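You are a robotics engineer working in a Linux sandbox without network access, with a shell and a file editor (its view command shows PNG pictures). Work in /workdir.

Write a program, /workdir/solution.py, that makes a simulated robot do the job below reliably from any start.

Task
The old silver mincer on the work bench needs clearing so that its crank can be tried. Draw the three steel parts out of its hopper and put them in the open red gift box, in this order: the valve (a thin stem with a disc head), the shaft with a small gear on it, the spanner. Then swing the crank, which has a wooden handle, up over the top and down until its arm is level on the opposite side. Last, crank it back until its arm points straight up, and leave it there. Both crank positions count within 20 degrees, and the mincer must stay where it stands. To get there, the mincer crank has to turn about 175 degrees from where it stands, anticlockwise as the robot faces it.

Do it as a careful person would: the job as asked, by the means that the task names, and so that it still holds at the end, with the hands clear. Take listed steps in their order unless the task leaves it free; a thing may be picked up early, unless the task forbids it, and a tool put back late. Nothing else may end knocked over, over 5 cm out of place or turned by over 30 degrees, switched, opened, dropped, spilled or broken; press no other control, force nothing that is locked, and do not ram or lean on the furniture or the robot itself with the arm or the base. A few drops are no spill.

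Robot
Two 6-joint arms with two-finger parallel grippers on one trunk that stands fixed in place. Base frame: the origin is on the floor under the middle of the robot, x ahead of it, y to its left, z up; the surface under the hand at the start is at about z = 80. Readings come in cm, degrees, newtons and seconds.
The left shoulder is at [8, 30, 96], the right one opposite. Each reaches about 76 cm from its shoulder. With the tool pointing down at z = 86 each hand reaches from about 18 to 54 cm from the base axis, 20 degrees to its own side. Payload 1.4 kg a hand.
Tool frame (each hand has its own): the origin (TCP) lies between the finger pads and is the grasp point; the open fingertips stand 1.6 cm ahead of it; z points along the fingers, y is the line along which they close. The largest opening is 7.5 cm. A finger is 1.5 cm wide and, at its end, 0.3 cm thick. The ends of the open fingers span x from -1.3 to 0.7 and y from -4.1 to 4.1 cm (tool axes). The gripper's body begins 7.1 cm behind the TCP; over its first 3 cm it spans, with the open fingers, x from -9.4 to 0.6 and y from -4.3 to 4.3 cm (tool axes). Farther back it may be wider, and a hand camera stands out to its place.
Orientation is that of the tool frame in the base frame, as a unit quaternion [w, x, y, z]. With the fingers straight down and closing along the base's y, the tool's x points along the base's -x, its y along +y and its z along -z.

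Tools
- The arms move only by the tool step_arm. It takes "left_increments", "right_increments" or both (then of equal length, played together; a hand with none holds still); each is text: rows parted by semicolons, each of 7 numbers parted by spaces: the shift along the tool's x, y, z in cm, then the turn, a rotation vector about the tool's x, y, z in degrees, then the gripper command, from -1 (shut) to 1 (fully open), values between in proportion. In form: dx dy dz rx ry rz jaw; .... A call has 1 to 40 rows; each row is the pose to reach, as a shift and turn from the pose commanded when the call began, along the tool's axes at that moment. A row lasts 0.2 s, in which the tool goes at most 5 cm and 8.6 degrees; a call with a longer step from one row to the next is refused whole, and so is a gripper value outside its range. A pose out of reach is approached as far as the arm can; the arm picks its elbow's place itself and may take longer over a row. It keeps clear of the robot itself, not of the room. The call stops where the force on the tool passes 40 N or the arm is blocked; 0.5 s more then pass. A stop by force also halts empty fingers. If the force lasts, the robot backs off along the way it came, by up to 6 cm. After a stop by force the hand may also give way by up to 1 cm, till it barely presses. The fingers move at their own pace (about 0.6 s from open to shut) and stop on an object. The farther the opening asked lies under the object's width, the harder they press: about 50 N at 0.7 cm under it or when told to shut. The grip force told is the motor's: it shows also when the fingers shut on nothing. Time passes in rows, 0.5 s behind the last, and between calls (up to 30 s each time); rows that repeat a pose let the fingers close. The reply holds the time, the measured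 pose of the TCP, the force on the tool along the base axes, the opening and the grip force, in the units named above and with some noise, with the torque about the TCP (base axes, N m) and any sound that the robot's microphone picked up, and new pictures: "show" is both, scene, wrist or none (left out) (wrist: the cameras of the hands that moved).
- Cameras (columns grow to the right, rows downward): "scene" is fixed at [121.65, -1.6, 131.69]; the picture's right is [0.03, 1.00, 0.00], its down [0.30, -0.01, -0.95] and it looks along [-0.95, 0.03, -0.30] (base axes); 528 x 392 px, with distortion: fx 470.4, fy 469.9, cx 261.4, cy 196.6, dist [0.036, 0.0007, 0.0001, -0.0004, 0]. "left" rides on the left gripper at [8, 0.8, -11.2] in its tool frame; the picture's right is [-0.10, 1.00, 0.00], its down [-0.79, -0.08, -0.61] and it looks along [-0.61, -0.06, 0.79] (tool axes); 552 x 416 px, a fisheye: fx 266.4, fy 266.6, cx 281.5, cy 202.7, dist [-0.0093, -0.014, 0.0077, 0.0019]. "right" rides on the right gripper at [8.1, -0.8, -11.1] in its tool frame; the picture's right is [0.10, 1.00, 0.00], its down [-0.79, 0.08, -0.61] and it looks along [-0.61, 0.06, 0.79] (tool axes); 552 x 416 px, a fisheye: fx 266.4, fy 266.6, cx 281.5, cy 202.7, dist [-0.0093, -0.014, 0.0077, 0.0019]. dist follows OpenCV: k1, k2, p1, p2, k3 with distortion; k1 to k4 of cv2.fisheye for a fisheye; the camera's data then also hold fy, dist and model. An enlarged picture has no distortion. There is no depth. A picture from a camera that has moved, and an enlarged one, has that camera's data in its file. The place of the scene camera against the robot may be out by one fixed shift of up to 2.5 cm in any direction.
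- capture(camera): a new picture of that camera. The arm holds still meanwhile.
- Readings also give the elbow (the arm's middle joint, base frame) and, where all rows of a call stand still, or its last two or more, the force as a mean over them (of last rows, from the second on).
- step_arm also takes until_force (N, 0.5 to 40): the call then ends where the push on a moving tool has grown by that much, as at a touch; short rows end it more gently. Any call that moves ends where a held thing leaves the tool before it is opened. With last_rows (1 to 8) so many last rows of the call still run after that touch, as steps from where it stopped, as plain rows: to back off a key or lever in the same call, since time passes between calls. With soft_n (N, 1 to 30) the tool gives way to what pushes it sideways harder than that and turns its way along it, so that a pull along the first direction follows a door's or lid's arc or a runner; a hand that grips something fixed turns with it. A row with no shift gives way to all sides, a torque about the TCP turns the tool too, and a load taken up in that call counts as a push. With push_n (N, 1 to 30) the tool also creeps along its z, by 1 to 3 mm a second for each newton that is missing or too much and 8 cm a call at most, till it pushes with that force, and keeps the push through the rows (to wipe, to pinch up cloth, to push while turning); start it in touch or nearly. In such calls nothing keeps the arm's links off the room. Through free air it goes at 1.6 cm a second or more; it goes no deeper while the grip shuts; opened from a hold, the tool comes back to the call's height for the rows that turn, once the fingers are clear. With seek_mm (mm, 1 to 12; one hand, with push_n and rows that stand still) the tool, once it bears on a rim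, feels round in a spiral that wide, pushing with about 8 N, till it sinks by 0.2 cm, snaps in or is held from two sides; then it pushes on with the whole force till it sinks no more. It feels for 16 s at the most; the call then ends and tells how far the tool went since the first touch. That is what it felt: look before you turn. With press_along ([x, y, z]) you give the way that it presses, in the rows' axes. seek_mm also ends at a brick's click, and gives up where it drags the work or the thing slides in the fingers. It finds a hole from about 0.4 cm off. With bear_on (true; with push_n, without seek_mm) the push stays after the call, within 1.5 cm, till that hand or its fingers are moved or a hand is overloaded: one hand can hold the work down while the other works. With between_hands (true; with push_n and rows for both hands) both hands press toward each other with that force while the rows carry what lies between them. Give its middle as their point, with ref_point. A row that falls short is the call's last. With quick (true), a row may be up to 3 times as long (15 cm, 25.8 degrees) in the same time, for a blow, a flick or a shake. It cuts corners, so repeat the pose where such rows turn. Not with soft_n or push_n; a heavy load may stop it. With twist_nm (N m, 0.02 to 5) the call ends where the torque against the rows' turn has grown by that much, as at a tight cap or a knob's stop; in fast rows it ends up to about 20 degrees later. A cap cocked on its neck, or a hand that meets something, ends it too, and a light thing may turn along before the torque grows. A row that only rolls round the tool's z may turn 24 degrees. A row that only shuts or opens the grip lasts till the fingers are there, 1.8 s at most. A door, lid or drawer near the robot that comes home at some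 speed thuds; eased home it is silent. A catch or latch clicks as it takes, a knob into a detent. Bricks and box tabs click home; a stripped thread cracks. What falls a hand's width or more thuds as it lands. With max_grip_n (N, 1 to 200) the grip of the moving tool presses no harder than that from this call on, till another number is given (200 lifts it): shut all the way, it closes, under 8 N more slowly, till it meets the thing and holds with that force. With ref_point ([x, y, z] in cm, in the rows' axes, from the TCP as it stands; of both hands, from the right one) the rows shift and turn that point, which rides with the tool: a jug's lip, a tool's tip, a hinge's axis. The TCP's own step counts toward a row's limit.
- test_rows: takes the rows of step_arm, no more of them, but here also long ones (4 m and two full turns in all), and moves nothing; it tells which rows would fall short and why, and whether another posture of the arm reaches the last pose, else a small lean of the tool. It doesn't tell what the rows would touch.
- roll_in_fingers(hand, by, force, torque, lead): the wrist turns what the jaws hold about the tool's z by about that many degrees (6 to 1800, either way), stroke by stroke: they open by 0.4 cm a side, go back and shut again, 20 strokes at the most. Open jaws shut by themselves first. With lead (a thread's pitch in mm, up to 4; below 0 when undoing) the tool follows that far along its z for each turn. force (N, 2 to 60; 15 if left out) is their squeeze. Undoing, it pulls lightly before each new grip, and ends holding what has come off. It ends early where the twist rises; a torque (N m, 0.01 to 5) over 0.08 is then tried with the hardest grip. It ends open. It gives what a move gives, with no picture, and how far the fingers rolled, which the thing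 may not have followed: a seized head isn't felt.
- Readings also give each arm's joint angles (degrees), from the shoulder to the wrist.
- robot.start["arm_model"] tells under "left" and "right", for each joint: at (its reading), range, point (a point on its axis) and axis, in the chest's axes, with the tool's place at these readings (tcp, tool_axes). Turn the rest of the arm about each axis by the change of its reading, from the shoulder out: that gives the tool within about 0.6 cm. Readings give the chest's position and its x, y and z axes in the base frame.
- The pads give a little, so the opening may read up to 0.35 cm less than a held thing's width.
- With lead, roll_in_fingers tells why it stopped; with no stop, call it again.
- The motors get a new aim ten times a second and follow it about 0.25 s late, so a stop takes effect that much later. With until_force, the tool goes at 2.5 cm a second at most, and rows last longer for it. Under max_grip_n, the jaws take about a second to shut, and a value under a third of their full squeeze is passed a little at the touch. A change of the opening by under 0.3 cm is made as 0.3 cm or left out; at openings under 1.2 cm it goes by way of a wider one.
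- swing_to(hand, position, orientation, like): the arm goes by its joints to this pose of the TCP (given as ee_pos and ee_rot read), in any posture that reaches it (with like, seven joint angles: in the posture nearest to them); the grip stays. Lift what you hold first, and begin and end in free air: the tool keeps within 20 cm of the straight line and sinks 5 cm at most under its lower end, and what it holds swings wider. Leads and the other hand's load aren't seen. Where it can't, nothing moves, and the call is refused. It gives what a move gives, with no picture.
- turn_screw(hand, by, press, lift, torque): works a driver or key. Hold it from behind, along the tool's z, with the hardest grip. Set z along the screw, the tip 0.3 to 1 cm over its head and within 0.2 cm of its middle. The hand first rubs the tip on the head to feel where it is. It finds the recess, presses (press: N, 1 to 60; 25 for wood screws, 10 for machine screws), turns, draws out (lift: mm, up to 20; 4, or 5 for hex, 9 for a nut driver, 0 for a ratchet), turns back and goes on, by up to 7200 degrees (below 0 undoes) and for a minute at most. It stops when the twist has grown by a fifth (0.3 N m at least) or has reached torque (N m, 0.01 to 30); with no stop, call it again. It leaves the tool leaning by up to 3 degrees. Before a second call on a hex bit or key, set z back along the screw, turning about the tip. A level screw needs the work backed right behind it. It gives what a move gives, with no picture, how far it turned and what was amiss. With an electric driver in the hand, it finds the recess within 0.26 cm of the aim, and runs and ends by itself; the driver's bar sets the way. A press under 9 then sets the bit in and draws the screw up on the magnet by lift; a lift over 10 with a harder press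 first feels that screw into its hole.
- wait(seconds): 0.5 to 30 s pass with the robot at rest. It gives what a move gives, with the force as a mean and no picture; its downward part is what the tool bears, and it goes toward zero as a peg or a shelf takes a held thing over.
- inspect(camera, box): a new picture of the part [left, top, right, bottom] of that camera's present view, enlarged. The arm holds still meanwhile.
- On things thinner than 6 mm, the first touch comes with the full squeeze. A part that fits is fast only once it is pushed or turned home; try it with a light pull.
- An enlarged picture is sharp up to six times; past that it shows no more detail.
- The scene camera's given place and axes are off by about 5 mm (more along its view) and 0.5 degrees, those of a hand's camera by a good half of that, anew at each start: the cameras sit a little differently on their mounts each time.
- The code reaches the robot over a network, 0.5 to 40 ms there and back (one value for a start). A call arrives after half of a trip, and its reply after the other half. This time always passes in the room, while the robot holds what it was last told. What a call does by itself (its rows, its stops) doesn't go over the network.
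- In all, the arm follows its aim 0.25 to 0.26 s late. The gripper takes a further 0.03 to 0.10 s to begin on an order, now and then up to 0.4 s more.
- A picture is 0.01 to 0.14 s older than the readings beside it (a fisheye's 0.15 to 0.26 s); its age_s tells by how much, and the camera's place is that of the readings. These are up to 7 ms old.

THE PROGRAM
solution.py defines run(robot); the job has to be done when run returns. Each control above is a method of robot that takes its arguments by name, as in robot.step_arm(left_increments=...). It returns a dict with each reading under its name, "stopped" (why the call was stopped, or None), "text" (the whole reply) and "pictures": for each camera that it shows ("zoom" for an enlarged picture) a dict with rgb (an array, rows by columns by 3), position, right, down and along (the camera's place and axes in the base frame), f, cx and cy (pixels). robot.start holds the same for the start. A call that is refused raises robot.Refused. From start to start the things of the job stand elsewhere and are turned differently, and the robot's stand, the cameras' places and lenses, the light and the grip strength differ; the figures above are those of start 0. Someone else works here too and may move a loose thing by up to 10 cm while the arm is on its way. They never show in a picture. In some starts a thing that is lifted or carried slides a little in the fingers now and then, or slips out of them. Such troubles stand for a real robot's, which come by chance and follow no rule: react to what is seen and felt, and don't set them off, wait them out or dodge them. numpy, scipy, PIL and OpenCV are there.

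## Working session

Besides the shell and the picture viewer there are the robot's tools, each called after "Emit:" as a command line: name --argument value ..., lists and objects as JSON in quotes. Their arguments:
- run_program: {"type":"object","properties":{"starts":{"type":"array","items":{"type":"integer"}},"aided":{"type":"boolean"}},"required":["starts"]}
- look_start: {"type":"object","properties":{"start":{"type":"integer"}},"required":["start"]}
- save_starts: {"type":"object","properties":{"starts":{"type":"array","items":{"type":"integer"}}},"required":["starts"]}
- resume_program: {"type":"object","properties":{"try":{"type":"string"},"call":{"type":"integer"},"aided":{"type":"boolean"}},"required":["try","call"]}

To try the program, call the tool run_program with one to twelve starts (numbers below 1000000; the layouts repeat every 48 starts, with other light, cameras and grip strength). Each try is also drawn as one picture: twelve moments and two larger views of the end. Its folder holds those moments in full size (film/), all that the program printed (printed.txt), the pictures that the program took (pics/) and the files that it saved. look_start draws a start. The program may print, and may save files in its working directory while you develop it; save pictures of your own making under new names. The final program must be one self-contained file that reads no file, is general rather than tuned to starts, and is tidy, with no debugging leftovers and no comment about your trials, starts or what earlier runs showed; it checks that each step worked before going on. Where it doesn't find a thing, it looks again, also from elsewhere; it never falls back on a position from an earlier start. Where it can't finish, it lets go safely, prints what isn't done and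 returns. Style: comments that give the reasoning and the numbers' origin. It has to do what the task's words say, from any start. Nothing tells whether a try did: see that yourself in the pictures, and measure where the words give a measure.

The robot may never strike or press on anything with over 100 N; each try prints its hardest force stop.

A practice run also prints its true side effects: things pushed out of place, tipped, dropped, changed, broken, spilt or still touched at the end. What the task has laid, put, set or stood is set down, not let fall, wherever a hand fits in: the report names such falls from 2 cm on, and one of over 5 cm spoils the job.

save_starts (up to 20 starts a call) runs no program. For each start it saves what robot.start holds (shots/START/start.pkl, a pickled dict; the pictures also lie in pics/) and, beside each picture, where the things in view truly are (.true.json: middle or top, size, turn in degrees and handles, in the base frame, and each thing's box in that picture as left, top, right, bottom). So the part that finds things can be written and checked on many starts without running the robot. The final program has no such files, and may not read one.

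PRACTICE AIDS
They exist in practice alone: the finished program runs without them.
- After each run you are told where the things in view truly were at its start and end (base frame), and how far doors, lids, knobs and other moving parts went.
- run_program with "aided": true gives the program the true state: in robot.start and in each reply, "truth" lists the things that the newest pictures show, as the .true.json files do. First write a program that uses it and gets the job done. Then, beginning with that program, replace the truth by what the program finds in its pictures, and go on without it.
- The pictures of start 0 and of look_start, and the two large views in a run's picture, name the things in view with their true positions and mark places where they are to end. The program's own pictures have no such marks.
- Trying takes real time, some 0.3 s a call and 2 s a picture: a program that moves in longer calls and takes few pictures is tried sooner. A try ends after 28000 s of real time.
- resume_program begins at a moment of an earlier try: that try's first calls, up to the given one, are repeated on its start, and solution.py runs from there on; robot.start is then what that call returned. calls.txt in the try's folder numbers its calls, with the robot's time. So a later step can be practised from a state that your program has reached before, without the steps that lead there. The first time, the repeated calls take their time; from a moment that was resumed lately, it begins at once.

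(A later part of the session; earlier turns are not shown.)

Emit:
run_program --starts '[110,55,122,22,7,23,0,45]' --aided true

```text
start 110: the program ran to its end; ended at 963 s after 560 calls; force stops 0; side effects: none; picture: runs/026_start110/film.png
truly, at the start (base frame, cm): engine valve middle [63.3, 5.3, 97.8], turned 65.0 degrees; gift box middle [58.1, -31.2, 84.8], turned 13.0 degrees; pinion shaft middle [59.8, 1.8, 98.0], turned 65.0 degrees; old spanner middle [62.0, 5.2, 97.5], turned 65.0 degrees; mincer crank middle [52.6, -6.6, 91.9], turned to -56.8 degrees (shut 0.0, open 360.0); strap drawer middle [55.7, -30.0, 66.9], slid to 0.0 (shut 0.0, open 32.0); tag drawer middle [55.7, 20.5, 66.9], slid to 0.0 (shut 0.0, open 32.0); ribbon bracelet middle [67.5, 29.0, 81.1], turned -90.0 degrees; leather key fob middle [70.0, -25.9, 80.3], turned -90.0 degrees; brown fob key ring middle [70.0, -21.8, 80.3], turned to -0.1 degrees (shut -120.0, open 120.0); mincer ornament middle [65.8, 4.9, 87.8], turned 90.0 degrees; corded bracelet middle [70.0, -44.0, 80.8], turned -90.0 degrees; sponge middle [70.0, 45.0, 81.6]; care card middle [68.5, -12.2, 80.1], turned -90.0 degrees; mincer ring nut middle [67.3, 5.1, 90.7], turned to 0.0 degrees (shut 0.0, open 120.0); leather key fob middle [76.5, -25.9, 80.3], turned -90.0 degrees
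truly, at the end (base frame, cm): engine valve middle [76.3, -3.9, 81.0], turned -140.0 degrees; gift box middle [58.1, -31.2, 84.8], turned 13.0 degrees; pinion shaft middle [59.8, 1.8, 98.0], turned 65.0 degrees; old spanner middle [62.0, 5.2, 97.5], turned 65.0 degrees; mincer crank middle [52.5, -6.6, 91.8], turned to -57.1 degrees (shut 0.0, open 360.0); ribbon bracelet middle [67.5, 29.0, 81.1], turned -90.0 degrees; mincer ornament middle [65.8, 4.9, 87.8], turned 90.0 degrees; corded bracelet middle [70.0, -44.0, 80.8], turned -90.0 degrees; mincer ring nut middle [67.3, 5.1, 90.7], turned to 0.0 degrees (shut 0.0, open 120.0); sponge middle [70.0, 45.0, 81.6]; leather key fob middle [70.0, -25.9, 80.3], turned -90.0 degrees; leather strap middle [66.5, -65.0, 80.2], turned -92.0 degrees; brown fob key ring middle [70.0, -21.8, 80.3], turned to -0.1 degrees (shut -120.0, open 120.0); tag drawer middle [55.7, 20.5, 66.9], slid to 0.0 (shut 0.0, open 32.0); box lid middle [79.2, 26.0, 83.2], turned -86.0 degrees; ribbon bracelet middle [77.5, -35.0, 81.2], turned -90.0 degrees
truly, parts that move: mincer crank turns from 0 (shut) to 360 (open) degrees: -56.8 at the start, -57.1 to -56.8 on the way, -57.1 at the end; strap drawer slides from 0 (shut) to 320 (open) mm: 0 at the start, 0 to 0 on the way, 0 at the end; tag drawer slides from 0 (shut) to 320 (open) mm: 0 at the start, 0 to 0 on the way, 0 at the end; brown fob key ring turns from -120 (shut) to 120 (open) degrees: -0.1 at the start, -0.1 to -0.1 on the way, -0.1 at the end; mincer ring nut turns from 0 (shut) to 120 (open) degrees: 0 at the start, 0 to 0 on the way, 0 at the end; brown fob rivet slides from 0 (shut) to 3 (open) mm: 0 at the start, 0 to 0 on the way, 0 at the end; press ram slides from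 0 (shut) to 30 (open) mm: 0 at the start, 0 to 0 on the way, 0 at the end; teal fob rivet slides from 0 (shut) to 3 (open) mm: 0 at the start, 0 to 0 on the way, 0 at the end
Trouble: the part has slipped out of the left hand
Trouble: the valve isn't found
Trouble: the valve isn't found
Trouble: the valve isn't found
Trouble: the valve isn't found
Trouble: the valve isn't found
Not done: the valve into the gift box; the shaft into the gift box; the spanner into the gift box; the crank over to level; the crank back to upright

start 55: the program ran to its end; ended at 378 s after 286 calls; force stops 0; side effects: none; picture: runs/026_start55/film.png
truly, at the start (base frame, cm): engine valve middle [68.3, 0.3, 97.8], turned 65.0 degrees; gift box middle [66.6, -37.0, 84.8], turned 175.0 degrees; pinion shaft middle [64.8, -3.2, 98.0], turned 65.0 degrees; old spanner middle [67.0, 0.2, 97.5], turned 65.0 degrees; mincer crank middle [57.6, -11.6, 91.9], turned to -56.8 degrees (shut 0.0, open 360.0); strap drawer middle [60.7, -35.0, 66.9], slid to 0.0 (shut 0.0, open 32.0); tag drawer middle [60.7, 15.5, 66.9], slid to 0.0 (shut 0.0, open 32.0); ribbon bracelet middle [72.5, 24.0, 81.1], turned -90.0 degrees; leather key fob middle [75.0, -30.9, 80.3], turned -90.0 degrees; brown fob key ring middle [75.0, -26.8, 80.3], turned to -0.1 degrees (shut -120.0, open 120.0); care card middle [73.5, -17.2, 80.1], turned -90.0 degrees; sponge middle [75.0, 40.0, 81.6]; mincer ornament middle [70.8, -0.1, 87.8], turned 90.0 degrees; corded bracelet middle [75.0, -49.0, 80.8], turned -90.0 degrees; leather key fob middle [81.5, -30.9, 80.3], turned -90.0 degrees; mincer ring nut middle [72.3, 0.1, 90.7], turned to 0.0 degrees (shut 0.0, open 120.0)
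truly, at the end (base frame, cm): engine valve middle [66.7, -36.4, 81.4], turned -44.0 degrees; gift box middle [66.6, -37.0, 84.8], turned 175.0 degrees; mincer crank middle [57.5, 0.4, 102.4], turned to 28.2 degrees (shut 0.0, open 360.0); ribbon bracelet middle [72.5, 24.0, 81.1], turned -90.0 degrees; mincer ornament middle [70.7, -0.2, 87.8], turned 89.0 degrees; sponge middle [75.0, 40.0, 81.6]; corded bracelet middle [75.0, -49.0, 80.8], turned -90.0 degrees; mincer ring nut middle [72.3, 0.0, 90.7], turned to 0.0 degrees (shut 0.0, open 120.0); leather key fob middle [75.0, -30.9, 80.3], turned -90.0 degrees; brown fob key ring middle [75.0, -26.8, 80.3], turned to -0.1 degrees (shut -120.0, open 120.0); strap drawer middle [60.7, -35.0, 66.9], slid to 0.0 (shut 0.0, open 32.0)
truly, parts that move: mincer crank turns from 0 (shut) to 360 (open) degrees: -56.8 at the start, -57.8 to 114.6 on the way, 28.2 at the end; strap drawer slides from 0 (shut) to 320 (open) mm: 0 at the start, 0 to 0 on the way, 0 at the end; tag drawer slides from 0 (shut) to 320 (open) mm: 0 at the start, 0 to 0 on the way, 0 at the end; brown fob key ring turns from -120 (shut) to 120 (open) degrees: -0.1 at the start, -0.1 to -0.1 on the way, -0.1 at the end; mincer ring nut turns from 0 (shut) to 120 (open) degrees: 0 at the start, 0 to 0 on the way, 0 at the end; press lever turns from 0 (shut) to 63 (open) degrees: -0 at the start, -0 to -0 on the way, -0 at the end; press ram slides from 0 (shut) to 30 (open) mm: 0 at the start, 0 to 0 on the way, 0 at the end; teal fob key ring turns from -120 (shut) to 120 (open) degrees: -0.1 at the start, -0.1 to -0.1 on the way, -0.1 at the end
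Trouble: the held thing left the tool
Trouble: the held thing left the tool
Done: the three parts are in the gift box, and the crank has been over and stands upright.

start 122: the program ran to its end; ended at 984 s after 568 calls; force stops 0; side effects: none; picture: runs/026_start122/film.png
truly, at the start (base frame, cm): engine valve middle [68.3, 0.3, 97.8], turned 65.0 degrees; gift box middle [60.9, -40.7, 84.8], turned 174.0 degrees; pinion shaft middle [64.8, -3.2, 98.0], turned 65.0 degrees; old spanner middle [67.0, 0.2, 97.5], turned 65.0 degrees; mincer crank middle [57.6, -11.6, 91.9], turned to -56.8 degrees (shut 0.0, open 360.0); strap drawer middle [60.7, -35.0, 66.9], slid to 0.0 (shut 0.0, open 32.0); tag drawer middle [60.7, 15.5, 66.9], slid to 0.0 (shut 0.0, open 32.0); ribbon bracelet middle [72.5, 24.0, 81.1], turned -90.0 degrees; leather key fob middle [75.0, -30.9, 80.3], turned -90.0 degrees; sponge middle [75.0, 40.0, 81.6]; care card middle [73.5, -17.2, 80.1], turned -90.0 degrees; mincer ornament middle [70.8, -0.1, 87.8], turned 90.0 degrees; corded bracelet middle [75.0, -49.0, 80.8], turned -90.0 degrees; leather key fob middle [81.5, -30.9, 80.3], turned -90.0 degrees; mincer ring nut middle [72.3, 0.1, 90.7], turned to 0.0 degrees (shut 0.0, open 120.0); ribbon bracelet middle [82.5, -40.0, 81.2], turned -90.0 degrees
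truly, at the end (base frame, cm): engine valve middle [59.7, 3.7, 81.0], turned 49.0 degrees; gift box middle [60.1, -45.7, 84.8], turned 174.0 degrees; pinion shaft middle [64.8, -3.2, 98.0], turned 65.0 degrees; old spanner middle [67.0, 0.2, 97.5], turned 65.0 degrees; mincer crank middle [57.6, -11.6, 91.8], turned to -57.2 degrees (shut 0.0, open 360.0); ribbon bracelet middle [72.5, 24.0, 81.1], turned -90.0 degrees; sponge middle [75.0, 40.0, 81.6]; mincer ornament middle [70.8, -0.1, 87.8], turned 90.0 degrees; leather key fob middle [75.0, -30.9, 80.3], turned -90.0 degrees; mincer ring nut middle [72.3, 0.1, 90.7], turned to 0.0 degrees (shut 0.0, open 120.0); strap drawer middle [60.7, -35.0, 66.9], slid to 0.0 (shut 0.0, open 32.0); ribbon bracelet middle [82.5, -40.0, 81.2], turned -90.0 degrees; box lid middle [84.2, 21.0, 83.2], turned -86.0 degrees; tag drawer middle [60.7, 15.5, 66.9], slid to 0.0 (shut 0.0, open 32.0)
truly, parts that move: mincer crank turns from 0 (shut) to 360 (open) degrees: -56.8 at the start, -57.2 to -56.8 on the way, -57.2 at the end; strap drawer slides from 0 (shut) to 320 (open) mm: 0 at the start, 0 to 0 on the way, 0 at the end; tag drawer slides from 0 (shut) to 320 (open) mm: 0 at the start, 0 to 0 on the way, 0 at the end; mincer ring nut turns from 0 (shut) to 120 (open) degrees: 0 at the start, 0 to 0 on the way, 0 at the end; brown fob key ring turns from -120 (shut) to 120 (open) degrees: -0.1 at the start, -0.1 to -0.1 on the way, -0.1 at the end; brown fob rivet slides from 0 (shut) to 3 (open) mm: 0 at the start, 0 to 0 on the way, 0 at the end; press ram slides from 0 (shut) to 30 (open) mm: 0 at the start, 0 to 0 on the way, 0 at the end; teal fob rivet slides from 0 (shut) to 3 (open) mm: 0 at the start, 0 to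 0 on the way, 0 at the end
Trouble: the part has slipped out of the left hand
Trouble: the valve isn't found
Trouble: the valve isn't found
Trouble: the valve isn't found
Trouble: the valve isn't found
Trouble: the valve isn't found
Not done: the valve into the gift box; the shaft into the gift box; the spanner into the gift box; the crank over to level; the crank back to upright

start 22: the program ran to its end; ended at 785 s after 474 calls; force stops 0; side effects: none; picture: runs/026_start22/film.png
truly, at the start (base frame, cm): engine valve middle [73.3, 10.3, 97.8], turned 65.0 degrees; gift box middle [69.2, -24.9, 84.8], turned 168.0 degrees; pinion shaft middle [69.8, 6.8, 98.0], turned 65.0 degrees; old spanner middle [72.0, 10.2, 97.5], turned 65.0 degrees; mincer crank middle [62.6, -1.6, 91.9], turned to -56.8 degrees (shut 0.0, open 360.0); strap drawer middle [65.7, -25.0, 66.9], slid to 0.0 (shut 0.0, open 32.0); tag drawer middle [65.7, 25.5, 66.9], slid to 0.0 (shut 0.0, open 32.0); mincer ornament middle [75.8, 9.9, 87.8], turned 90.0 degrees; ribbon bracelet middle [77.5, 34.0, 81.1], turned -90.0 degrees; leather key fob middle [80.0, -20.9, 80.3], turned -90.0 degrees; mincer ring nut middle [77.3, 10.1, 90.7], turned to 0.0 degrees (shut 0.0, open 120.0)
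truly, at the end (base frame, cm): engine valve middle [96.8, 14.0, 83.1], turned -110.0 degrees; gift box middle [69.2, -24.9, 84.8], turned 168.0 degrees; pinion shaft middle [69.8, 6.8, 98.0], turned 65.0 degrees; old spanner middle [72.0, 10.2, 97.5], turned 65.0 degrees; mincer crank middle [62.6, -1.6, 91.9], turned to -56.9 degrees (shut 0.0, open 360.0); mincer ornament middle [75.8, 9.9, 87.8], turned 90.0 degrees; mincer ring nut middle [77.3, 10.1, 90.7], turned to 0.0 degrees (shut 0.0, open 120.0); ribbon bracelet middle [77.5, 34.0, 81.1], turned -90.0 degrees; corded bracelet middle [80.0, -39.0, 80.8], turned -90.0 degrees; leather strap middle [76.5, -60.0, 80.2], turned -92.0 degrees; leather strap middle [82.0, -58.0, 80.2], turned -90.0 degrees; leather key fob middle [80.0, -20.9, 80.3], turned -90.0 degrees; sponge middle [80.0, 50.0, 81.6]; tag drawer middle [65.7, 25.5, 66.9], slid to 0.0 (shut 0.0, open 32.0); box lid middle [89.2, 31.0, 83.2], turned -86.0 degrees
truly, parts that move: mincer crank turns from 0 (shut) to 360 (open) degrees: -56.8 at the start, -56.9 to -56.8 on the way, -56.9 at the end; strap drawer slides from 0 (shut) to 320 (open) mm: 0 at the start, 0 to 0 on the way, 0 at the end; tag drawer slides from 0 (shut) to 320 (open) mm: 0 at the start, 0 to 0 on the way, 0 at the end; mincer ring nut turns from 0 (shut) to 120 (open) degrees: 0 at the start, 0 to 0 on the way, 0 at the end; brown fob key ring turns from -120 (shut) to 120 (open) degrees: -0.1 at the start, -0.1 to -0.1 on the way, -0.1 at the end; brown fob rivet slides from 0 (shut) to 3 (open) mm: 0 at the start, 0 to 0 on the way, 0 at the end
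Trouble: the part has slipped out of the left hand
Trouble: the valve isn't found
Trouble: the valve isn't found
Trouble: the valve isn't found
Trouble: the valve isn't found
Trouble: the valve isn't found
Not done: the valve into the gift box; the shaft into the gift box; the spanner into the gift box; the crank over to level; the crank back to upright

start 7: the program ran to its end; ended at 1001 s after 620 calls; force stops 0; side effects: none; picture: runs/026_start7/film.png
truly, at the start (base frame, cm): engine valve middle [68.3, 0.3, 97.8], turned 65.0 degrees; gift box middle [66.6, -37.0, 84.8], turned 175.0 degrees; pinion shaft middle [64.8, -3.2, 98.0], turned 65.0 degrees; old spanner middle [67.0, 0.2, 97.5], turned 65.0 degrees; mincer crank middle [57.6, -11.6, 91.9], turned to -56.8 degrees (shut 0.0, open 360.0); strap drawer middle [60.7, -35.0, 66.9], slid to 0.0 (shut 0.0, open 32.0); tag drawer middle [60.7, 15.5, 66.9], slid to 0.0 (shut 0.0, open 32.0); ribbon bracelet middle [72.5, 24.0, 81.1], turned -90.0 degrees; leather key fob middle [75.0, -30.9, 80.3], turned -90.0 degrees; brown fob key ring middle [75.0, -26.8, 80.3], turned to -0.1 degrees (shut -120.0, open 120.0); sponge middle [75.0, 40.0, 81.6]; care card middle [73.5, -17.2, 80.1], turned -90.0 degrees; mincer ornament middle [70.8, -0.1, 87.8], turned 90.0 degrees; leather key fob middle [81.5, -30.9, 80.3], turned -90.0 degrees; teal fob key ring middle [81.5, -26.8, 80.3], turned to -0.1 degrees (shut -120.0, open 120.0); mincer ring nut middle [72.3, 0.1, 90.7], turned to 0.0 degrees (shut 0.0, open 120.0)
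truly, at the end (base frame, cm): engine valve middle [65.8, -37.8, 81.4], turned -76.0 degrees; gift box middle [66.6, -37.0, 84.8], turned 175.0 degrees; pinion shaft middle [67.1, -34.2, 81.6], turned 103.0 degrees; old spanner middle [66.9, 2.5, 94.9], turned 85.0 degrees; mincer crank middle [57.6, -11.6, 91.8], turned to -57.3 degrees (shut 0.0, open 360.0); ribbon bracelet middle [72.5, 24.0, 81.1], turned -90.0 degrees; sponge middle [75.0, 40.0, 81.6]; mincer ornament middle [70.8, -0.1, 87.8], turned 90.0 degrees; corded bracelet middle [75.0, -49.0, 80.8], turned -90.0 degrees; leather key fob middle [75.0, -30.9, 80.3], turned -90.0 degrees; mincer ring nut middle [72.3, 0.1, 90.7], turned to 0.0 degrees (shut 0.0, open 120.0); brown fob key ring middle [75.0, -26.8, 80.3], turned to -0.1 degrees (shut -120.0, open 120.0); strap drawer middle [60.7, -35.0, 66.9], slid to 0.0 (shut 0.0, open 32.0)
truly, parts that move: mincer crank turns from 0 (shut) to 360 (open) degrees: -56.8 at the start, -57.3 to -56.8 on the way, -57.3 at the end; strap drawer slides from 0 (shut) to 320 (open) mm: 0 at the start, 0 to 0 on the way, 0 at the end; tag drawer slides from 0 (shut) to 320 (open) mm: 0 at the start, 0 to 0 on the way, 0 at the end; brown fob key ring turns from -120 (shut) to 120 (open) degrees: -0.1 at the start, -0.1 to -0.1 on the way, -0.1 at the end; teal fob key ring turns from -120 (shut) to 120 (open) degrees: -0.1 at the start, -0.1 to -0.1 on the way, -0.1 at the end; mincer ring nut turns from 0 (shut) to 120 (open) degrees: 0 at the start, 0 to 0 on the way, 0 at the end; brown fob rivet slides from 0 (shut) to 3 (open) mm: 0 at the start, 0 to 0 on the way, 0 at the end; press lever turns from 0 (shut) to 63 (open) degrees: -0 at the start,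 -0 to -0 on the way, -0 at the end
Trouble: the part has slipped out of the left hand
Trouble: the part has slipped out of the left hand
Trouble: the spanner isn't where it was in the hopper
Trouble: the spanner isn't found
Trouble: the spanner isn't found
Trouble: the spanner isn't found
Trouble: the spanner isn't found
Not done: the spanner into the gift box; the crank over to level; the crank back to upright

start 23: the program ran to its end; ended at 1001 s after 606 calls; force stops 0; side effects: none; picture: runs/026_start23/film.png
truly, at the start (base frame, cm): engine valve middle [73.3, 5.3, 97.8], turned 65.0 degrees; gift box middle [58.1, -14.7, 84.8], turned -71.0 degrees; pinion shaft middle [69.8, 1.8, 98.0], turned 65.0 degrees; old spanner middle [72.0, 5.2, 97.5], turned 65.0 degrees; mincer crank middle [62.6, -6.6, 91.9], turned to -56.8 degrees (shut 0.0, open 360.0); strap drawer middle [65.7, -30.0, 66.9], slid to 0.0 (shut 0.0, open 32.0); tag drawer middle [65.7, 20.5, 66.9], slid to 0.0 (shut 0.0, open 32.0); ribbon bracelet middle [77.5, 29.0, 81.1], turned -90.0 degrees; leather key fob middle [80.0, -25.9, 80.3], turned -90.0 degrees; mincer ornament middle [75.8, 4.9, 87.8], turned 90.0 degrees; care card middle [78.5, -12.2, 80.1], turned -90.0 degrees; sponge middle [80.0, 45.0, 81.6]
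truly, at the end (base frame, cm): engine valve middle [58.4, -17.0, 81.4], turned -58.0 degrees; gift box middle [58.1, -14.7, 84.8], turned -71.0 degrees; pinion shaft middle [73.8, -1.7, 81.2], turned -100.0 degrees; old spanner middle [72.0, 5.2, 97.5], turned 65.0 degrees; mincer crank middle [62.5, -6.6, 91.7], turned to -57.8 degrees (shut 0.0, open 360.0); ribbon bracelet middle [77.5, 29.0, 81.1], turned -90.0 degrees; corded bracelet middle [80.0, -44.0, 80.8], turned -90.0 degrees; mincer ornament middle [75.8, 4.9, 87.8], turned 90.0 degrees; mincer ring nut middle [77.3, 5.1, 90.7], turned to 0.0 degrees (shut 0.0, open 120.0); leather key fob middle [80.0, -25.9, 80.3], turned -90.0 degrees; sponge middle [80.0, 45.0, 81.6]; leather strap middle [76.5, -65.0, 80.2], turned -92.0 degrees; brown fob key ring middle [80.0, -21.8, 80.3], turned to -0.1 degrees (shut -120.0, open 120.0); ribbon bracelet middle [87.5, -35.0, 81.2], turned -90.0 degrees; strap drawer middle [65.7, -30.0, 66.9], slid to 0.0 (shut 0.0, open 32.0); box lid middle [89.2, 26.0, 83.2], turned -86.0 degrees
truly, parts that move: mincer crank turns from 0 (shut) to 360 (open) degrees: -56.8 at the start, -57.8 to -56.8 on the way, -57.8 at the end; strap drawer slides from 0 (shut) to 320 (open) mm: 0 at the start, 0 to 0 on the way, 0 at the end; tag drawer slides from 0 (shut) to 320 (open) mm: 0 at the start, 0 to 0 on the way, 0 at the end; mincer ring nut turns from 0 (shut) to 120 (open) degrees: 0 at the start, 0 to 0 on the way, 0 at the end; brown fob key ring turns from -120 (shut) to 120 (open) degrees: -0.1 at the start, -0.1 to -0.1 on the way, -0.1 at the end; brown fob rivet slides from 0 (shut) to 3 (open) mm: 0 at the start, 0 to 0 on the way, 0 at the end; teal fob rivet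 slides from 0 (shut) to 3 (open) mm: 0 at the start, 0 to 0 on the way, 0 at the end; teal fob key ring turns from -120 (shut) to 120 (open) degrees: -0.1 at the start, -0.1 to -0.1 on the way, -0.1 at the end
Trouble: the held thing left the tool
Trouble: the part has slipped out of the left hand
Trouble: the shaft isn't found
Trouble: the shaft isn't found
Trouble: the shaft isn't found
Trouble: the shaft isn't found
Trouble: the shaft isn't found
Not done: the shaft into the gift box; the spanner into the gift box; the crank over to level; the crank back to upright

start 0: the program ran to its end; ended at 312 s after 227 calls; force stops 0; side effects: none; picture: runs/026_start0/film.png
truly, at the start (base frame, cm): engine valve middle [63.3, 10.3, 97.8], turned 65.0 degrees; gift box middle [53.9, -15.6, 84.8], turned -53.0 degrees; pinion shaft middle [59.8, 6.8, 98.0], turned 65.0 degrees; old spanner middle [62.0, 10.2, 97.5], turned 65.0 degrees; mincer crank middle [52.6, -1.6, 91.9], turned to -56.8 degrees (shut 0.0, open 360.0); strap drawer middle [55.7, -25.0, 66.9], slid to 0.0 (shut 0.0, open 32.0); tag drawer middle [55.7, 25.5, 66.9], slid to 0.0 (shut 0.0, open 32.0); ribbon bracelet middle [67.5, 34.0, 81.1], turned -90.0 degrees; mincer ornament middle [65.8, 9.9, 87.8], turned 90.0 degrees; leather key fob middle [70.0, -20.9, 80.3], turned -90.0 degrees; brown fob key ring middle [70.0, -16.8, 80.3], turned to -0.1 degrees (shut -120.0, open 120.0); mincer ring nut middle [67.3, 10.1, 90.7], turned to 0.0 degrees (shut 0.0, open 120.0); sponge middle [70.0, 50.0, 81.6]; care card middle [68.5, -7.2, 80.1], turned -90.0 degrees; ribbon bracelet middle [77.5, -30.0, 81.2], turned -90.0 degrees; leather key fob middle [76.5, -20.9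, 80.3], turned -90.0 degrees
truly, at the end (base frame, cm): engine valve middle [53.4, -17.0, 81.4], turned 75.0 degrees; gift box middle [53.9, -15.6, 84.8], turned -53.0 degrees; pinion shaft middle [53.3, -5.1, 81.2], turned 63.0 degrees; old spanner middle [62.0, 10.2, 97.5], turned 65.0 degrees; mincer crank middle [52.6, -1.6, 91.8], turned to -57.3 degrees (shut 0.0, open 360.0); mincer ornament middle [65.8, 9.9, 87.8], turned 90.0 degrees; mincer ring nut middle [67.3, 10.1, 90.7], turned to 0.0 degrees (shut 0.0, open 120.0); ribbon bracelet middle [67.5, 34.0, 81.1], turned -90.0 degrees; corded bracelet middle [70.0, -39.0, 80.8], turned -90.0 degrees; leather strap middle [66.5, -60.0, 80.2], turned -92.0 degrees; leather strap middle [72.0, -58.0, 80.2], turned -90.0 degrees; tag drawer middle [55.7, 25.5, 66.9], slid to 0.0 (shut 0.0, open 32.0); sponge middle [70.0, 50.0, 81.6]; leather key fob middle [70.0, -20.9, 80.3], turned -90.0 degrees
truly, parts that move: mincer crank turns from 0 (shut) to 360 (open) degrees: -56.8 at the start, -57.3 to -56.8 on the way, -57.3 at the end; strap drawer slides from 0 (shut) to 320 (open) mm: 0 at the start, 0 to 0 on the way, 0 at the end; tag drawer slides from 0 (shut) to 320 (open) mm: 0 at the start, 0 to 0 on the way, 0 at the end; brown fob key ring turns from -120 (shut) to 120 (open) degrees: -0.1 at the start, -0.1 to -0.1 on the way, -0.1 at the end; mincer ring nut turns from 0 (shut) to 120 (open) degrees: 0 at the start, 0 to 0 on the way, 0 at the end; brown fob rivet slides from 0 (shut) to 3 (open) mm: 0 at the start, 0 to 0 on the way, 0 at the end; press ram slides from 0 (shut) to 30 (open) mm: 0 at the start, 0 to 0 on the way, 0 at the end; teal fob rivet slides from 0 (shut) to 3 (open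) mm: 0 at the start, 0 to 0 on the way, 0 at the end
Trouble: the held thing left the tool
Trouble: the part has slipped out of the left hand
Trouble: the shaft lies where no hand can take it
Trouble: the shaft lies where no hand can take it
Trouble: the shaft lies where no hand can take it
Trouble: the shaft lies where no hand can take it
Trouble: the shaft lies where no hand can take it
Not done: the shaft into the gift box; the spanner into the gift box; the crank over to level; the crank back to upright

start 45: the program ran to its end; ended at 853 s after 503 calls; force stops 0; side effects: engine valve on the floor; picture: runs/026_start45/film.png
truly, at the start (base frame, cm): engine valve middle [73.3, 0.3, 97.8], turned 65.0 degrees; gift box middle [62.5, -39.8, 84.8], turned 115.0 degrees; pinion shaft middle [69.8, -3.2, 98.0], turned 65.0 degrees; old spanner middle [72.0, 0.2, 97.5], turned 65.0 degrees; mincer crank middle [62.6, -11.6, 91.9], turned to -56.8 degrees (shut 0.0, open 360.0); strap drawer middle [65.7, -35.0, 66.9], slid to 0.0 (shut 0.0, open 32.0); tag drawer middle [65.7, 15.5, 66.9], slid to 0.0 (shut 0.0, open 32.0); ribbon bracelet middle [77.5, 24.0, 81.1], turned -90.0 degrees; leather key fob middle [80.0, -30.9, 80.3], turned -90.0 degrees; brown fob key ring middle [80.0, -26.8, 80.3], turned to -0.1 degrees (shut -120.0, open 120.0); care card middle [78.5, -17.2, 80.1], turned -90.0 degrees; sponge middle [80.0, 40.0, 81.6]; mincer ornament middle [75.8, -0.1, 87.8], turned 90.0 degrees
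truly, at the end (base frame, cm): gift box middle [62.5, -39.8, 84.8], turned 115.0 degrees; pinion shaft middle [69.8, -3.2, 98.0], turned 65.0 degrees; old spanner middle [72.0, 0.2, 97.5], turned 65.0 degrees; mincer crank middle [62.6, -11.6, 91.8], turned to -57.0 degrees (shut 0.0, open 360.0); ribbon bracelet middle [77.5, 24.0, 81.1], turned -90.0 degrees; corded bracelet middle [80.0, -49.0, 80.8], turned -90.0 degrees; leather key fob middle [80.0, -30.9, 80.3], turned -90.0 degrees; sponge middle [80.0, 40.0, 81.6]; brown fob key ring middle [80.0, -26.8, 80.3], turned to -0.1 degrees (shut -120.0, open 120.0); mincer ornament middle [75.8, -0.1, 87.8], turned 90.0 degrees; strap drawer middle [65.7, -35.0, 66.9], slid to 0.0 (shut 0.0, open 32.0); ribbon bracelet middle [87.5, -40.0, 81.2], turned -90.0 degrees; mincer ring nut middle [77.3, 0.1, 90.7], turned to 0.0 degrees (shut 0.0, open 120.0); leather key fob middle [86.5, -30.9, 80.3], turned -90.0 degrees; care card middle [78.5, -17.2, 80.1], turned -90.0 degrees; teal fob key ring middle [86.5, -26.8, 80.3], turned to -0.1 degrees (shut -120.0, open 120.0)
truly, parts that move: mincer crank turns from 0 (shut) to 360 (open) degrees: -56.8 at the start, -57 to -56.8 on the way, -57 at the end; strap drawer slides from 0 (shut) to 320 (open) mm: 0 at the start, 0 to 0 on the way, 0 at the end; tag drawer slides from 0 (shut) to 320 (open) mm: 0 at the start, 0 to 0 on the way, 0 at the end; brown fob key ring turns from -120 (shut) to 120 (open) degrees: -0.1 at the start, -0.1 to -0.1 on the way, -0.1 at the end; mincer ring nut turns from 0 (shut) to 120 (open) degrees: 0 at the start, 0 to 0 on the way, 0 at the end; brown fob rivet slides from 0 (shut) to 3 (open) mm: 0 at the start, 0 to 0 on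 the way, 0 at the end; teal fob rivet slides from 0 (shut) to 3 (open) mm: 0 at the start, 0 to 0 on the way, 0 at the end; teal fob key ring turns from -120 (shut) to 120 (open) degrees: -0.1 at the start, -0.1 to -0.1 on the way, -0.1 at the end
Trouble: the part has slipped out of the left hand
Trouble: the valve isn't found
Trouble: the valve isn't found
Trouble: the valve isn't found
Trouble: the valve isn't found
Trouble: the valve isn't found
Not done: the valve into the gift box; the shaft into the gift box; the spanner into the gift box; the crank over to level; the crank back to upright
```

```bash
cd /workdir && for d in runs/*; do f=0; grep -qs FAULT $d/log.txt && f=1; n=$(cat $d/calls.txt 2>/dev/null | wc -l); s=$(cat $d/log.txt $d/printed.txt $d/calls.txt 2>/dev/null | grep -ciE "left the tool|slipped|has slid"); echo "$(basename $d):$n:f$f:s$s"; done | tr '\n' ' '; echo; head -5 runs/026_start122/calls.txt | cut -c1-200; python dev/sm.py 026 | grep -E "^==|FAULT|find_part" | cut -c1-150
```

```text
002_start1:0:f0:s0 005_start0:26:f0:s0 006_start18:7:f0:s0 006_start27:7:f0:s0 006_start42:7:f0:s0 006_start43:7:f0:s0 006_start45:7:f0:s0 006_start6:7:f0:s0 007_start16:64:f0:s0 007_start22:62:f0:s0 007_start3:62:f0:s0 008_start16:53:f0:s0 009_start16:46:f0:s0 009_start22:46:f0:s0 010_start2:126:f0:s0 011_start2:256:f0:s0 012_start2:225:f0:s0 013_start0:224:f0:s0 013_start22:213:f0:s0 013_start23:240:f0:s0 013_start9:244:f0:s0 014_start9:82:f0:s0 015_start1:212:f0:s0 015_start10:219:f0:s0 015_start11:224:f0:s0 015_start3:217:f0:s0 015_start4:201:f0:s0 015_start40:227:f0:s0 015_start5:218:f0:s0 015_start6:203:f0:s0 015_start7:214:f0:s0 015_start8:225:f0:s0 016_start1022:209:f0:s0 016_start2029:122:f0:s0 016_start3041:192:f0:s0 016_start55:96:f0:s6 016_start69:212:f0:s0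 016_start70:216:f0:s0 016_start78:207:f0:s0 016_start84:211:f0:s0 016_start87:214:f0:s0 016_start92:215:f0:s0 017_start0:218:f0:s0 017_start2029:318:f0:s3 017_start55:414:f0:s3 018_start2029:82:f0:s0 019_start2029:35:f0:s0 020_start2029:186:f0:s1 021_start0:67:f0:s0 021_start1022:74:f0:s0 021_start2029:67:f0:s0 021_start55:68:f0:s0 022_start0:175:f1:s3 022_start1022:737:f1:s6 022_start3:345:f1:s9 022_start55:588:f1:s3 023_start108:316:f0:s0 023_start109:300:f0:s0 023_start110:183:f0:s4 023_start111:312:f0:s0 023_start113:331:f0:s0 023_start115:103:f0:s0 023_start116:296:f0:s0 023_start117:234:f0:s0 023_start119:240:f0:s0 023_start120:249:f0:s2 023_start121:320:f0:s0 023_start55:256:f0:s4 024_start110:230:f0:s0 024_start115:220:f0:s0 024_start116:229:f0:s0 024_start117:228:f0:s0 024_start119:245:f0:s0 024_start55:239:f0:s0 025_start117:224:f0:s0 025_start119:240:f0:s0 025_start122:243:f0:s0 025_start123:235:f0:s0 025_start124:229:f0:s0 025_start125:227:f0:s0 025_start126:223:f0:s0 025_start136:224:f0:s0 026_start0:227:f1:s6 026_start110:560:f1:s3 026_start122:568:f1:s3 026_start22:474:f1:s3 026_start23:606:f1:s6 026_start45:503:f1:s3 026_start55:286:f1:s6 026_start7:620:f1:s6 
1 1.7 s step_arm
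2 5.0 s step_arm
3 5.7 s step_arm
4 6.4 s step_arm
5 9.8 s step_arm
== 026_start0
   33.3 FAULT drop valve left risen 0.8
   144.6 FAULT drop shaft left risen 8.4
   238.4 NOTE find_part ('shaft at [53.58 -4.9  81.18] axis [-0.89  0.46  0.01]', 'bench')
   255.8 NOTE find_part ('shaft at [53.44 -5.33 81.12] axis [ 0.88 -0.48  0.01]', 'bench')
   272.9 NOTE find_part ('shaft at [53.58 -5.19 81.1 ] axis [ 0.88 -0.48  0.01]', 'bench')
   290.2 NOTE find_part ('shaft at [53.49 -5.15 81.11] axis [ 0.87 -0.49  0.03]', 'bench')
   307.3 NOTE find_part ('shaft at [53.51 -5.14 81.12] axis [ 0.88 -0.48  0.02]', 'bench')
== 026_start110
   39.2 FAULT drop valve left risen 8.6
   243.3 TROUBLE in find_part Trouble("the valve isn't found")
   419.1 TROUBLE in find_part Trouble("the valve isn't found")
   598.8 TROUBLE in find_part Trouble("the valve isn't found")
   780.0 TROUBLE in find_part Trouble("the valve isn't found")
   959.8 TROUBLE in find_part Trouble("the valve isn't found")
== 026_start122
   44.5 FAULT drop valve left risen 8.7
   250.9 TROUBLE in find_part Trouble("the valve isn't found")
   433.6 TROUBLE in find_part Trouble("the valve isn't found")
   616.3 TROUBLE in find_part Trouble("the valve isn't found")
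   799.3 TROUBLE in find_part Trouble("the valve isn't found")
   980.9 TROUBLE in find_part Trouble("the valve isn't found")
== 026_start22
   37.6 FAULT drop valve left risen 6.3
   202.9 TROUBLE in find_part Trouble("the valve isn't found")
   347.5 TROUBLE in find_part Trouble("the valve isn't found")
   486.6 TROUBLE in find_part Trouble("the valve isn't found")
   638.9 TROUBLE in find_part Trouble("the valve isn't found")
   782.4 TROUBLE in find_part Trouble("the valve isn't found")
== 026_start23
   36.2 FAULT drop valve left risen 1.5
   155.9 FAULT drop shaft left risen 8.6
   337.5 TROUBLE in find_part Trouble("the shaft isn't found")
   499.9 TROUBLE in find_part Trouble("the shaft isn't found")
   667.1 TROUBLE in find_part Trouble("the shaft isn't found")
   830.3 TROUBLE in find_part Trouble("the shaft isn't found")
   998.6 TROUBLE in find_part Trouble("the shaft isn't found")
== 026_start45
   40.0 FAULT drop valve left risen 8.7
   220.3 TROUBLE in find_part Trouble("the valve isn't found")
   375.2 TROUBLE in find_part Trouble("the valve isn't found")
   528.3 TROUBLE in find_part Trouble("the valve isn't found")
   685.7 TROUBLE in find_part Trouble("the valve isn't found")
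   849.5 TROUBLE in find_part Trouble("the valve isn't found")
== 026_start55
   36.1 FAULT drop valve left risen 0.3
   150.4 FAULT drop shaft left risen 1.1
   153.7 FAULT regripped
   225.0 FAULT drop spanner left risen 2.1
== 026_start7
   37.6 FAULT drop valve left risen 7.0
   67.3 NOTE find_part ('valve at [59.84  8.22 80.98] axis [0.85 0.51 0.12]', 'bench')
   141.1 FAULT drop shaft left risen 1.6
   144.4 FAULT regripped
   224.6 FAULT drop spanner left risen 9.5
   259.1 NOTE find_part ('spanner at [61.46  3.32 96.02] axis [-0.92  0.21  0.32]', 'seated')
   455.4 TROUBLE in find_part Trouble("the spanner isn't found")
   636.5 TROUBLE in find_part Trouble("the spanner isn't found")
   817.2 TROUBLE in find_part Trouble("the spanner isn't found")
   997.9 TROUBLE in find_part Trouble("the spanner isn't found")
```

```bash
cd /workdir && for r in 016_start55 017_start55 017_start2029 020_start2029 023_start120; do echo "== $r"; cat runs/$r/log.txt runs/$r/printed.txt 2>/dev/null | grep -iE -B7 -m1 "left the tool|slipped|has slid" | cut -c1-170; done
```

```text
== 016_start55
     108.9 l n1 p [ 48.77   2.34 111.64] w 7.48/7.5 g 0 F [ 3.5 -1.7  1. ] lead [ 0.24 -0.67  0.29 -0.07 -0.37 -0.16]  
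  fit 60 see_part q 0.51 n 161 score 56 d [-0.02  0.86 -0.04] [ 0.21 -0.59  1.27] chi 4.7 (1.0s)
  fit 61 see_part q 0.57 n 141 score 54 d [ 0.01 -0.89 -0.15] [-0.91  0.87 -0.49] chi 10.5 (0.1s)
held [ 0.02 -0.48 -0.44 -0.02  0.    0.  ]
     111.0 l n4 p [ 46.64  12.22 113.96] w 7.48/7.5 g 0 F [ 2.2 -1.   0.9] lead [ 0.04 -0.83  0.27  1.   -0.12 -0.11]  
  move left hand_over [ 46.49  12.   113.7 ] err [0.15 0.22 0.26] 0.8 slack 6.1
plan 0.638679960719735
SLIPPED [ 55.84 -17.47 106.38] clock: 114.2
== 017_start55
     378.5 l n2 p [ 64.78   3.42 101.25] w 7.48/7.5 g 0 F [-9.9  5.  -0.1] lead [-0.41  0.6  -0.63  1.08  0.5  -0.27]  
  move left draw [ 64.73   3.37 101.17] err [0.06 0.05 0.08] 0.3 slack 5.2
  fit 164 see_mincer q 0.52 n 434 score 160 d [ 0.07 -0.07  0.1 ] [-0.34 -0.28  0.51] chi 1.1 (0.8s)
  fit 165 see_seated q 0.54 n 130 score 50 d [-0.06  0.   -0.08] [-0.08 -0.04  0.33] chi 0.5 (0.0s)
     380.7 l n4 p [ 66.88   2.35 101.09] w 7.48/7.5 g 0 F [-9.8  6.6  0.7] lead [-0.45  0.72 -1.24  1.77  0.89 -0.11]  
  move left draw [ 67.     2.39 101.15] err [-0.11 -0.04 -0.06] 0.4 slack 5.6
     384.8 l n1 p [ 66.88   2.29 100.86] w 2.36/0.0 g 14 F [-2.6  2.9  0.4] lead [-0.24  0.62 -0.89  0.8   0.23 -0.17]  
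STOP stopped in row 14 (left hand): the held thing left the tool; the commanded pose is now the measured one [ 67.04   2.78 104.34]
== 017_start2029
  fit 33 see_seated q 0.55 n 86 score 34 d [ 0.06 -0.02  0.03] [ 0.13  0.17 -0.13] chi 0.2 (0.0s)
      62.1 l n4 p [ 63.35   8.36 102.77] w 7.45/7.5 g 0 F [-5.9  1.9 -0.5] lead [-0.25  0.42 -0.39  1.89  0.59 -0.08]  
      62.9 l n1 p [ 63.28   8.28 102.34] w 7.45/7.5 g 0 F [-0.1  0.5  2.8] lead [-0.19  0.38  0.68  1.19  0.28 -0.55]  
  move left draw [ 63.21   8.26 102.42] err [ 0.07  0.02 -0.08] 0.5 slack 5.2
      66.4 l n1 p [ 63.2    8.17 102.24] w 3.40/0.0 g 8 F [-1.6  0.4  1.5] lead [-0.03  0.42  0.56  1.03 -0.   -0.05]  
      70.1 l n15 p [ 63.84   9.78 105.69] w 3.06/0.0 g 0 F [-2.8  0.3 -1.7] lead [ 0.21 -1.   -0.31 -0.36  0.46 -0.2 ]  
  move left draw [ 64.06  10.02 106.25] err [-0.22 -0.24 -0.56] 1.8 slack 6.3
STOP stopped in row 1 (left hand): the held thing left the tool; the commanded pose is now the measured one [ 63.84   9.72 105.88]
== 020_start2029
start 242.8 p [ 0. -0.  0.] r [0. 0. 0.] F [-0.8 -0.5 -3.4] M [ 0.02  0.05 -0.04] dq [0. 0. 0. 0. 0. 0. 0.] w 2.23 8.0 
0.7 243.7 p [-0.03  0.08 -0.  ] r [0. 0. 0.] F [ 2.1 -0.2 -1.7] M [ 0.   -0.13  0.01] dq [-0.1 -0.1  0.  -0.1  0.3 -0.1  0. ] w 2.23 7.6 
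1.4 244.7 p [-0.09  0.15  0.09] r [-0.1  0.8  0.1] F [ 2.7 -0.3 -1. ] M [-0.03 -0.13  0.01] dq [-0.1 -0.3  0.  -0.7  1.8 -0.1  0. ] w 2.23 7.3 
2.1 245.6 p [-0.43  0.13  0.01] r [-0.3  1.3  0.1] F [ 2.8  0.7 -1. ] M [-0.04 -0.1  -0.01] dq [-0.2 -1.   0.  -0.9  3.4 -0.1  0. ] w 2.23 7.3 
2.8 247.1 p [-1.33  0.08  0.12] r [-0.3  1.2  0.1] F [ 3.   0.4 -0.2] M [ 0.01 -0.07 -0.01] dq [-0.3 -2.   0.  -1.7  4.9 -0.2  0. ] w 2.2 9.5 
3.5 248.1 p [-1.89  0.08  0.06] r [-0.4  1.2  0. ] F [3.1 0.3 0.1] M [-0.08 -0.03 -0.03] dq [-0.4 -2.7  0.  -2.1  6.  -0.3  0. ] w 2.03 0.1 
4.2 249.2 p [-2.69 -0.12  0.12] r [-0.2  0.6  0.1] F [ 0.7 -1.1 -1. ] M [ 0.01 -0.07  0.02] dq [-0.3 -3.3  0.  -2.5  6.6 -0.2 -0.1] w 0.0 2.3 stopped in row 2 (left hand)
== 023_start120
NOTE descend 0.1
  fit 108 see_box q 0.57 n 290 score 121 d [ 0.01 -0.18 -0.08] [ 0.46  0.11 -0.38] chi 0.5 (0.5s)
  fit 109 see_crank q 0.42 n 36 score 9 d [ 0.03 -0.14 -0.11] [-0.37  0.1   0.14] chi 0.5 (0.1s)
> see_near_end
  fit 111 see_near_end q 0.41 n 48 score 9 d [0.58 0.55 0.65] [-1.82  2.87 -0.18] chi 7.4 (0.7s)
NOTE see_near_end 0.101
     210.2 r n4 p [ 45.73 -21.18  97.51] w 0.22/0.0 g 54 F [-1.3  0.6 -0.4] lead [-0.09 -1.16 -0.08  0.01  0.27  0.17]  
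TROUBLE in lay Trouble('the spanner has slid in the fingers')
```

```bash
cd /workdir && grep -E "^ +[0-9.]+ l n|^> |FAULT" runs/025_start123/log.txt | awk '/> draw valve/{f=1} /> lay valve/{f=0} f' | cut -c1-100; echo; grep -E "^ +[0-9.]+ r n|^> |FAULT" runs/025_start123/log.txt | awk '/> hand_over valve/{f=1} /> draw shaft/{f=0} f' | cut -c1-70
```

```text
> draw valve
      23.6 l n9 p [ 62.96  15.1  102.33] w 7.50/7.5 g 0 F [-8.4  2.1  0. ] lead [-0.16  0.51 -0.6  -
      25.9 l n2 p [ 66.89  12.69 102.85] w 7.50/7.5 g 0 F [-8.3  2.5 -0.3] lead [-0.09  0.93 -0.8   
      26.6 l n1 p [ 66.85  12.78 102.25] w 7.50/7.5 g 0 F [-2.8 -0.2  1.6] lead [ 0.08  0.87  0.32 -
      28.9 l n1 p [ 66.86  12.42 101.74] w 5.89/5.9 g 0 F [-0.1  0.3  1.7] lead [ 0.06  0.78  0.04  
      30.3 l n4 p [ 69.08  11.96 102.7 ] w 5.89/5.9 g 0 F [-5.5  0.5 -0.1] lead [-0.18  0.78 -0.49  
      31.0 l n1 p [ 69.12  11.98 102.41] w 5.89/5.9 g 0 F [-0.3  0.5  1.7] lead [-0.19  0.65  0.56 -
      31.7 l n1 p [ 68.98  11.92 102.12] w 5.89/5.9 g 0 F [-0.8  0.8  3.5] lead [-0.17  0.64  0.36 -
      32.4 l n1 p [ 68.99  11.9  102.02] w 5.89/5.9 g 0 F [-2.3  0.6  1.7] lead [-0.23  0.46 -0.67  
      33.2 l n1 p [ 69.03  11.96 102.01] w 5.89/5.9 g 0 F [-1.4  0.9 -2. ] lead [-0.11 -0.57 -0.53 -
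      33.9 l n1 p [ 69.02  11.83 102.52] w 5.89/5.9 g 0 F [ 3.7  0.  -0.5] lead [-0.17 -0.62  0.3  -
      35.0 l n1 p [ 68.99  11.76 102.63] w 3.29/0.0 g 51 F [ 4.7 -0.2  0.5] lead [-0.15 -0.62  0.23 
> ease_out left [0.19 0.41 0.89] (2, 2, 2, 3, 3, 4, 4, 5)
      37.0 l n7 p [ 69.3   12.21 102.95] w 3.29/0.0 g 51 F [-2.2 -1.  -6.6] lead [ 0.84 -2.19 -1.12 
      39.0 l n7 p [ 69.29  12.27 103.05] w 3.29/0.0 g 51 F [ 5.1 -2.8 -6. ] lead [ 0.92 -2.34 -1.58 
      40.9 l n7 p [ 69.67  13.19 105.65] w 3.29/0.0 g 51 F [-5.9 -0.1 -3. ] lead [ 0.11 -1.29 -0.73 
      42.8 l n7 p [ 70.32  14.79 110.16] w 3.29/0.0 g 51 F [ 2.9 -0.6 -2.3] lead [ 0.24 -0.93 -1.14 
      44.6 l n6 p [ 71.19  16.65 113.05] w 3.29/0.0 g 51 F [-11.9   1.1  -4. ] lead [ 0.22  0.75 -1.
      45.7 l n3 p [ 64.09  20.12 113.22] w 3.29/0.0 g 51 F [ 8.2 -0.2  2.1] lead [ 0.31 -0.62  0.29 
> hand_over valve
> laying valve  0.54
      48.3 l n6 p [ 53.44   7.51 112.05] w 3.29/0.0 g 51 F [ 3.6 -0.8  1.4] lead [-0.3  -0.69 -0.25 
      62.8 l n1 p [ 52.77   7.27 112.  ] w 5.89/5.9 g 0 F [ 3.5 -0.9  0.7] lead [-0.11 -0.56 -0.37  
      64.2 l n4 p [ 48.56  11.53 112.21] w 5.89/5.9 g 0 F [ 4.8 -1.3  0.4] lead [ 0.32 -0.31 -0.18  
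      65.5 l n1 p [ 48.59  11.49 112.19] w 7.50/7.5 g 0 F [0.5 0.1 0.2] lead [ 0.43 -0.36 -0.12  0.4
> measure_in_right
> see_near_end
      69.0 l n4 p [ 46.43  21.57 114.34] w 7.50/7.5 g 0 F [ 0.6 -0.5 -2.3] lead [ 0.06 -0.1  -0.7  -

> hand_over valve
> laying valve  0.54
      50.0 r n1 p [ 38.68 -30.1  107.06] w 4.50/4.5 g 0 F [-2.8  0.2 -
      53.1 r n13 p [ 45.21  -0.19 107.64] w 4.50/4.5 g 0 F [-3.5 -2.3 
      54.1 r n2 p [ 47.88   3.04 108.02] w 4.50/4.5 g 0 F [-4.9 -3.2 -
      54.8 r n1 p [ 47.96   2.89 107.46] w 4.50/4.5 g 0 F [-6.9 -3.8 -
      56.8 r n1 p [ 49.25   4.38 107.59] w 4.50/4.5 g 0 F [-2.5 -2.1  
      60.2 r n4 p [ 50.94   6.28 107.55] w 4.50/4.5 g 0 F [-6.1 -5.6 -
      61.0 r n1 p [ 50.95   6.23 107.31] w 4.50/4.5 g 0 F [3.2 2.9 1.1
      61.9 r n1 p [ 50.91   6.24 107.13] w 0.47/0.0 g 51 F [-0.6  0.5 
> measure_in_right
> see_near_end
> lay valve
> laying valve  0.6699999999999999
      73.3 r n14 p [ 49.43 -34.51 103.77] w 0.47/0.0 g 51 F [-9.1  1.3
      74.2 r n2 p [ 52.32 -34.87  98.48] w 0.47/0.0 g 51 F [-2.5  0.3 
      76.0 r n3 p [ 56.01 -36.    96.64] w 0.47/0.0 g 51 F [-11.7   2.
> descend  12.365098073760763
      77.0 r n2 p [ 55.66 -35.94  94.78] w 0.47/0.0 g 51 F [11.2 -2.1 
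      77.9 r n2 p [ 55.68 -36.03  93.02] w 0.47/0.0 g 52 F [ 6.7 -1.5 
      78.9 r n2 p [ 55.7  -35.75  92.16] w 0.47/0.0 g 52 F [10.7 -2.  
> see_near_end
> descend  3.3650980737607608
      81.2 r n2 p [ 55.92 -35.56  90.5 ] w 0.47/0.0 g 51 F [ 5.  -1.5 
      82.3 r n3 p [ 56.15 -35.44  88.93] w 0.47/0.0 g 51 F [-1.3 -0.7 
      83.2 r n2 p [ 56.18 -35.48  87.51] w 0.47/0.0 g 51 F [ 0.3 -0.5 
      84.4 r n3 p [ 56.04 -35.51  85.89] w 0.47/0.0 g 51 F [ 0.5 -0.4 
      85.3 r n2 p [ 56.2  -35.39  84.55] w 0.47/0.0 g 51 F [0.9 0.  2.
      86.2 r n2 p [ 56.12 -35.67  83.02] w 0.47/0.0 g 51 F [ 3.9 -0.1 
      87.2 r n1 p [ 56.2  -35.69  82.97] w 1.67/1.7 g 0 F [0.9 0.  1.5
      90.1 r n12 p [ 56.01 -35.35  96.87] w 1.67/1.7 g 0 F [-9.4  1.6 
> search_floor valve
      93.9 r n2 p [ 52.16 -34.99  99.33] w 1.67/1.7 g 0 F [ 5.6 -0.5  
      95.0 r n1 p [ 52.01 -35.    99.06] w 7.50/7.5 g 0 F [ 3.6 -0.9  
      96.1 r n3 p [ 46.97 -34.42 104.75] w 7.50/7.5 g 0 F [ 1.   0.4 -
```

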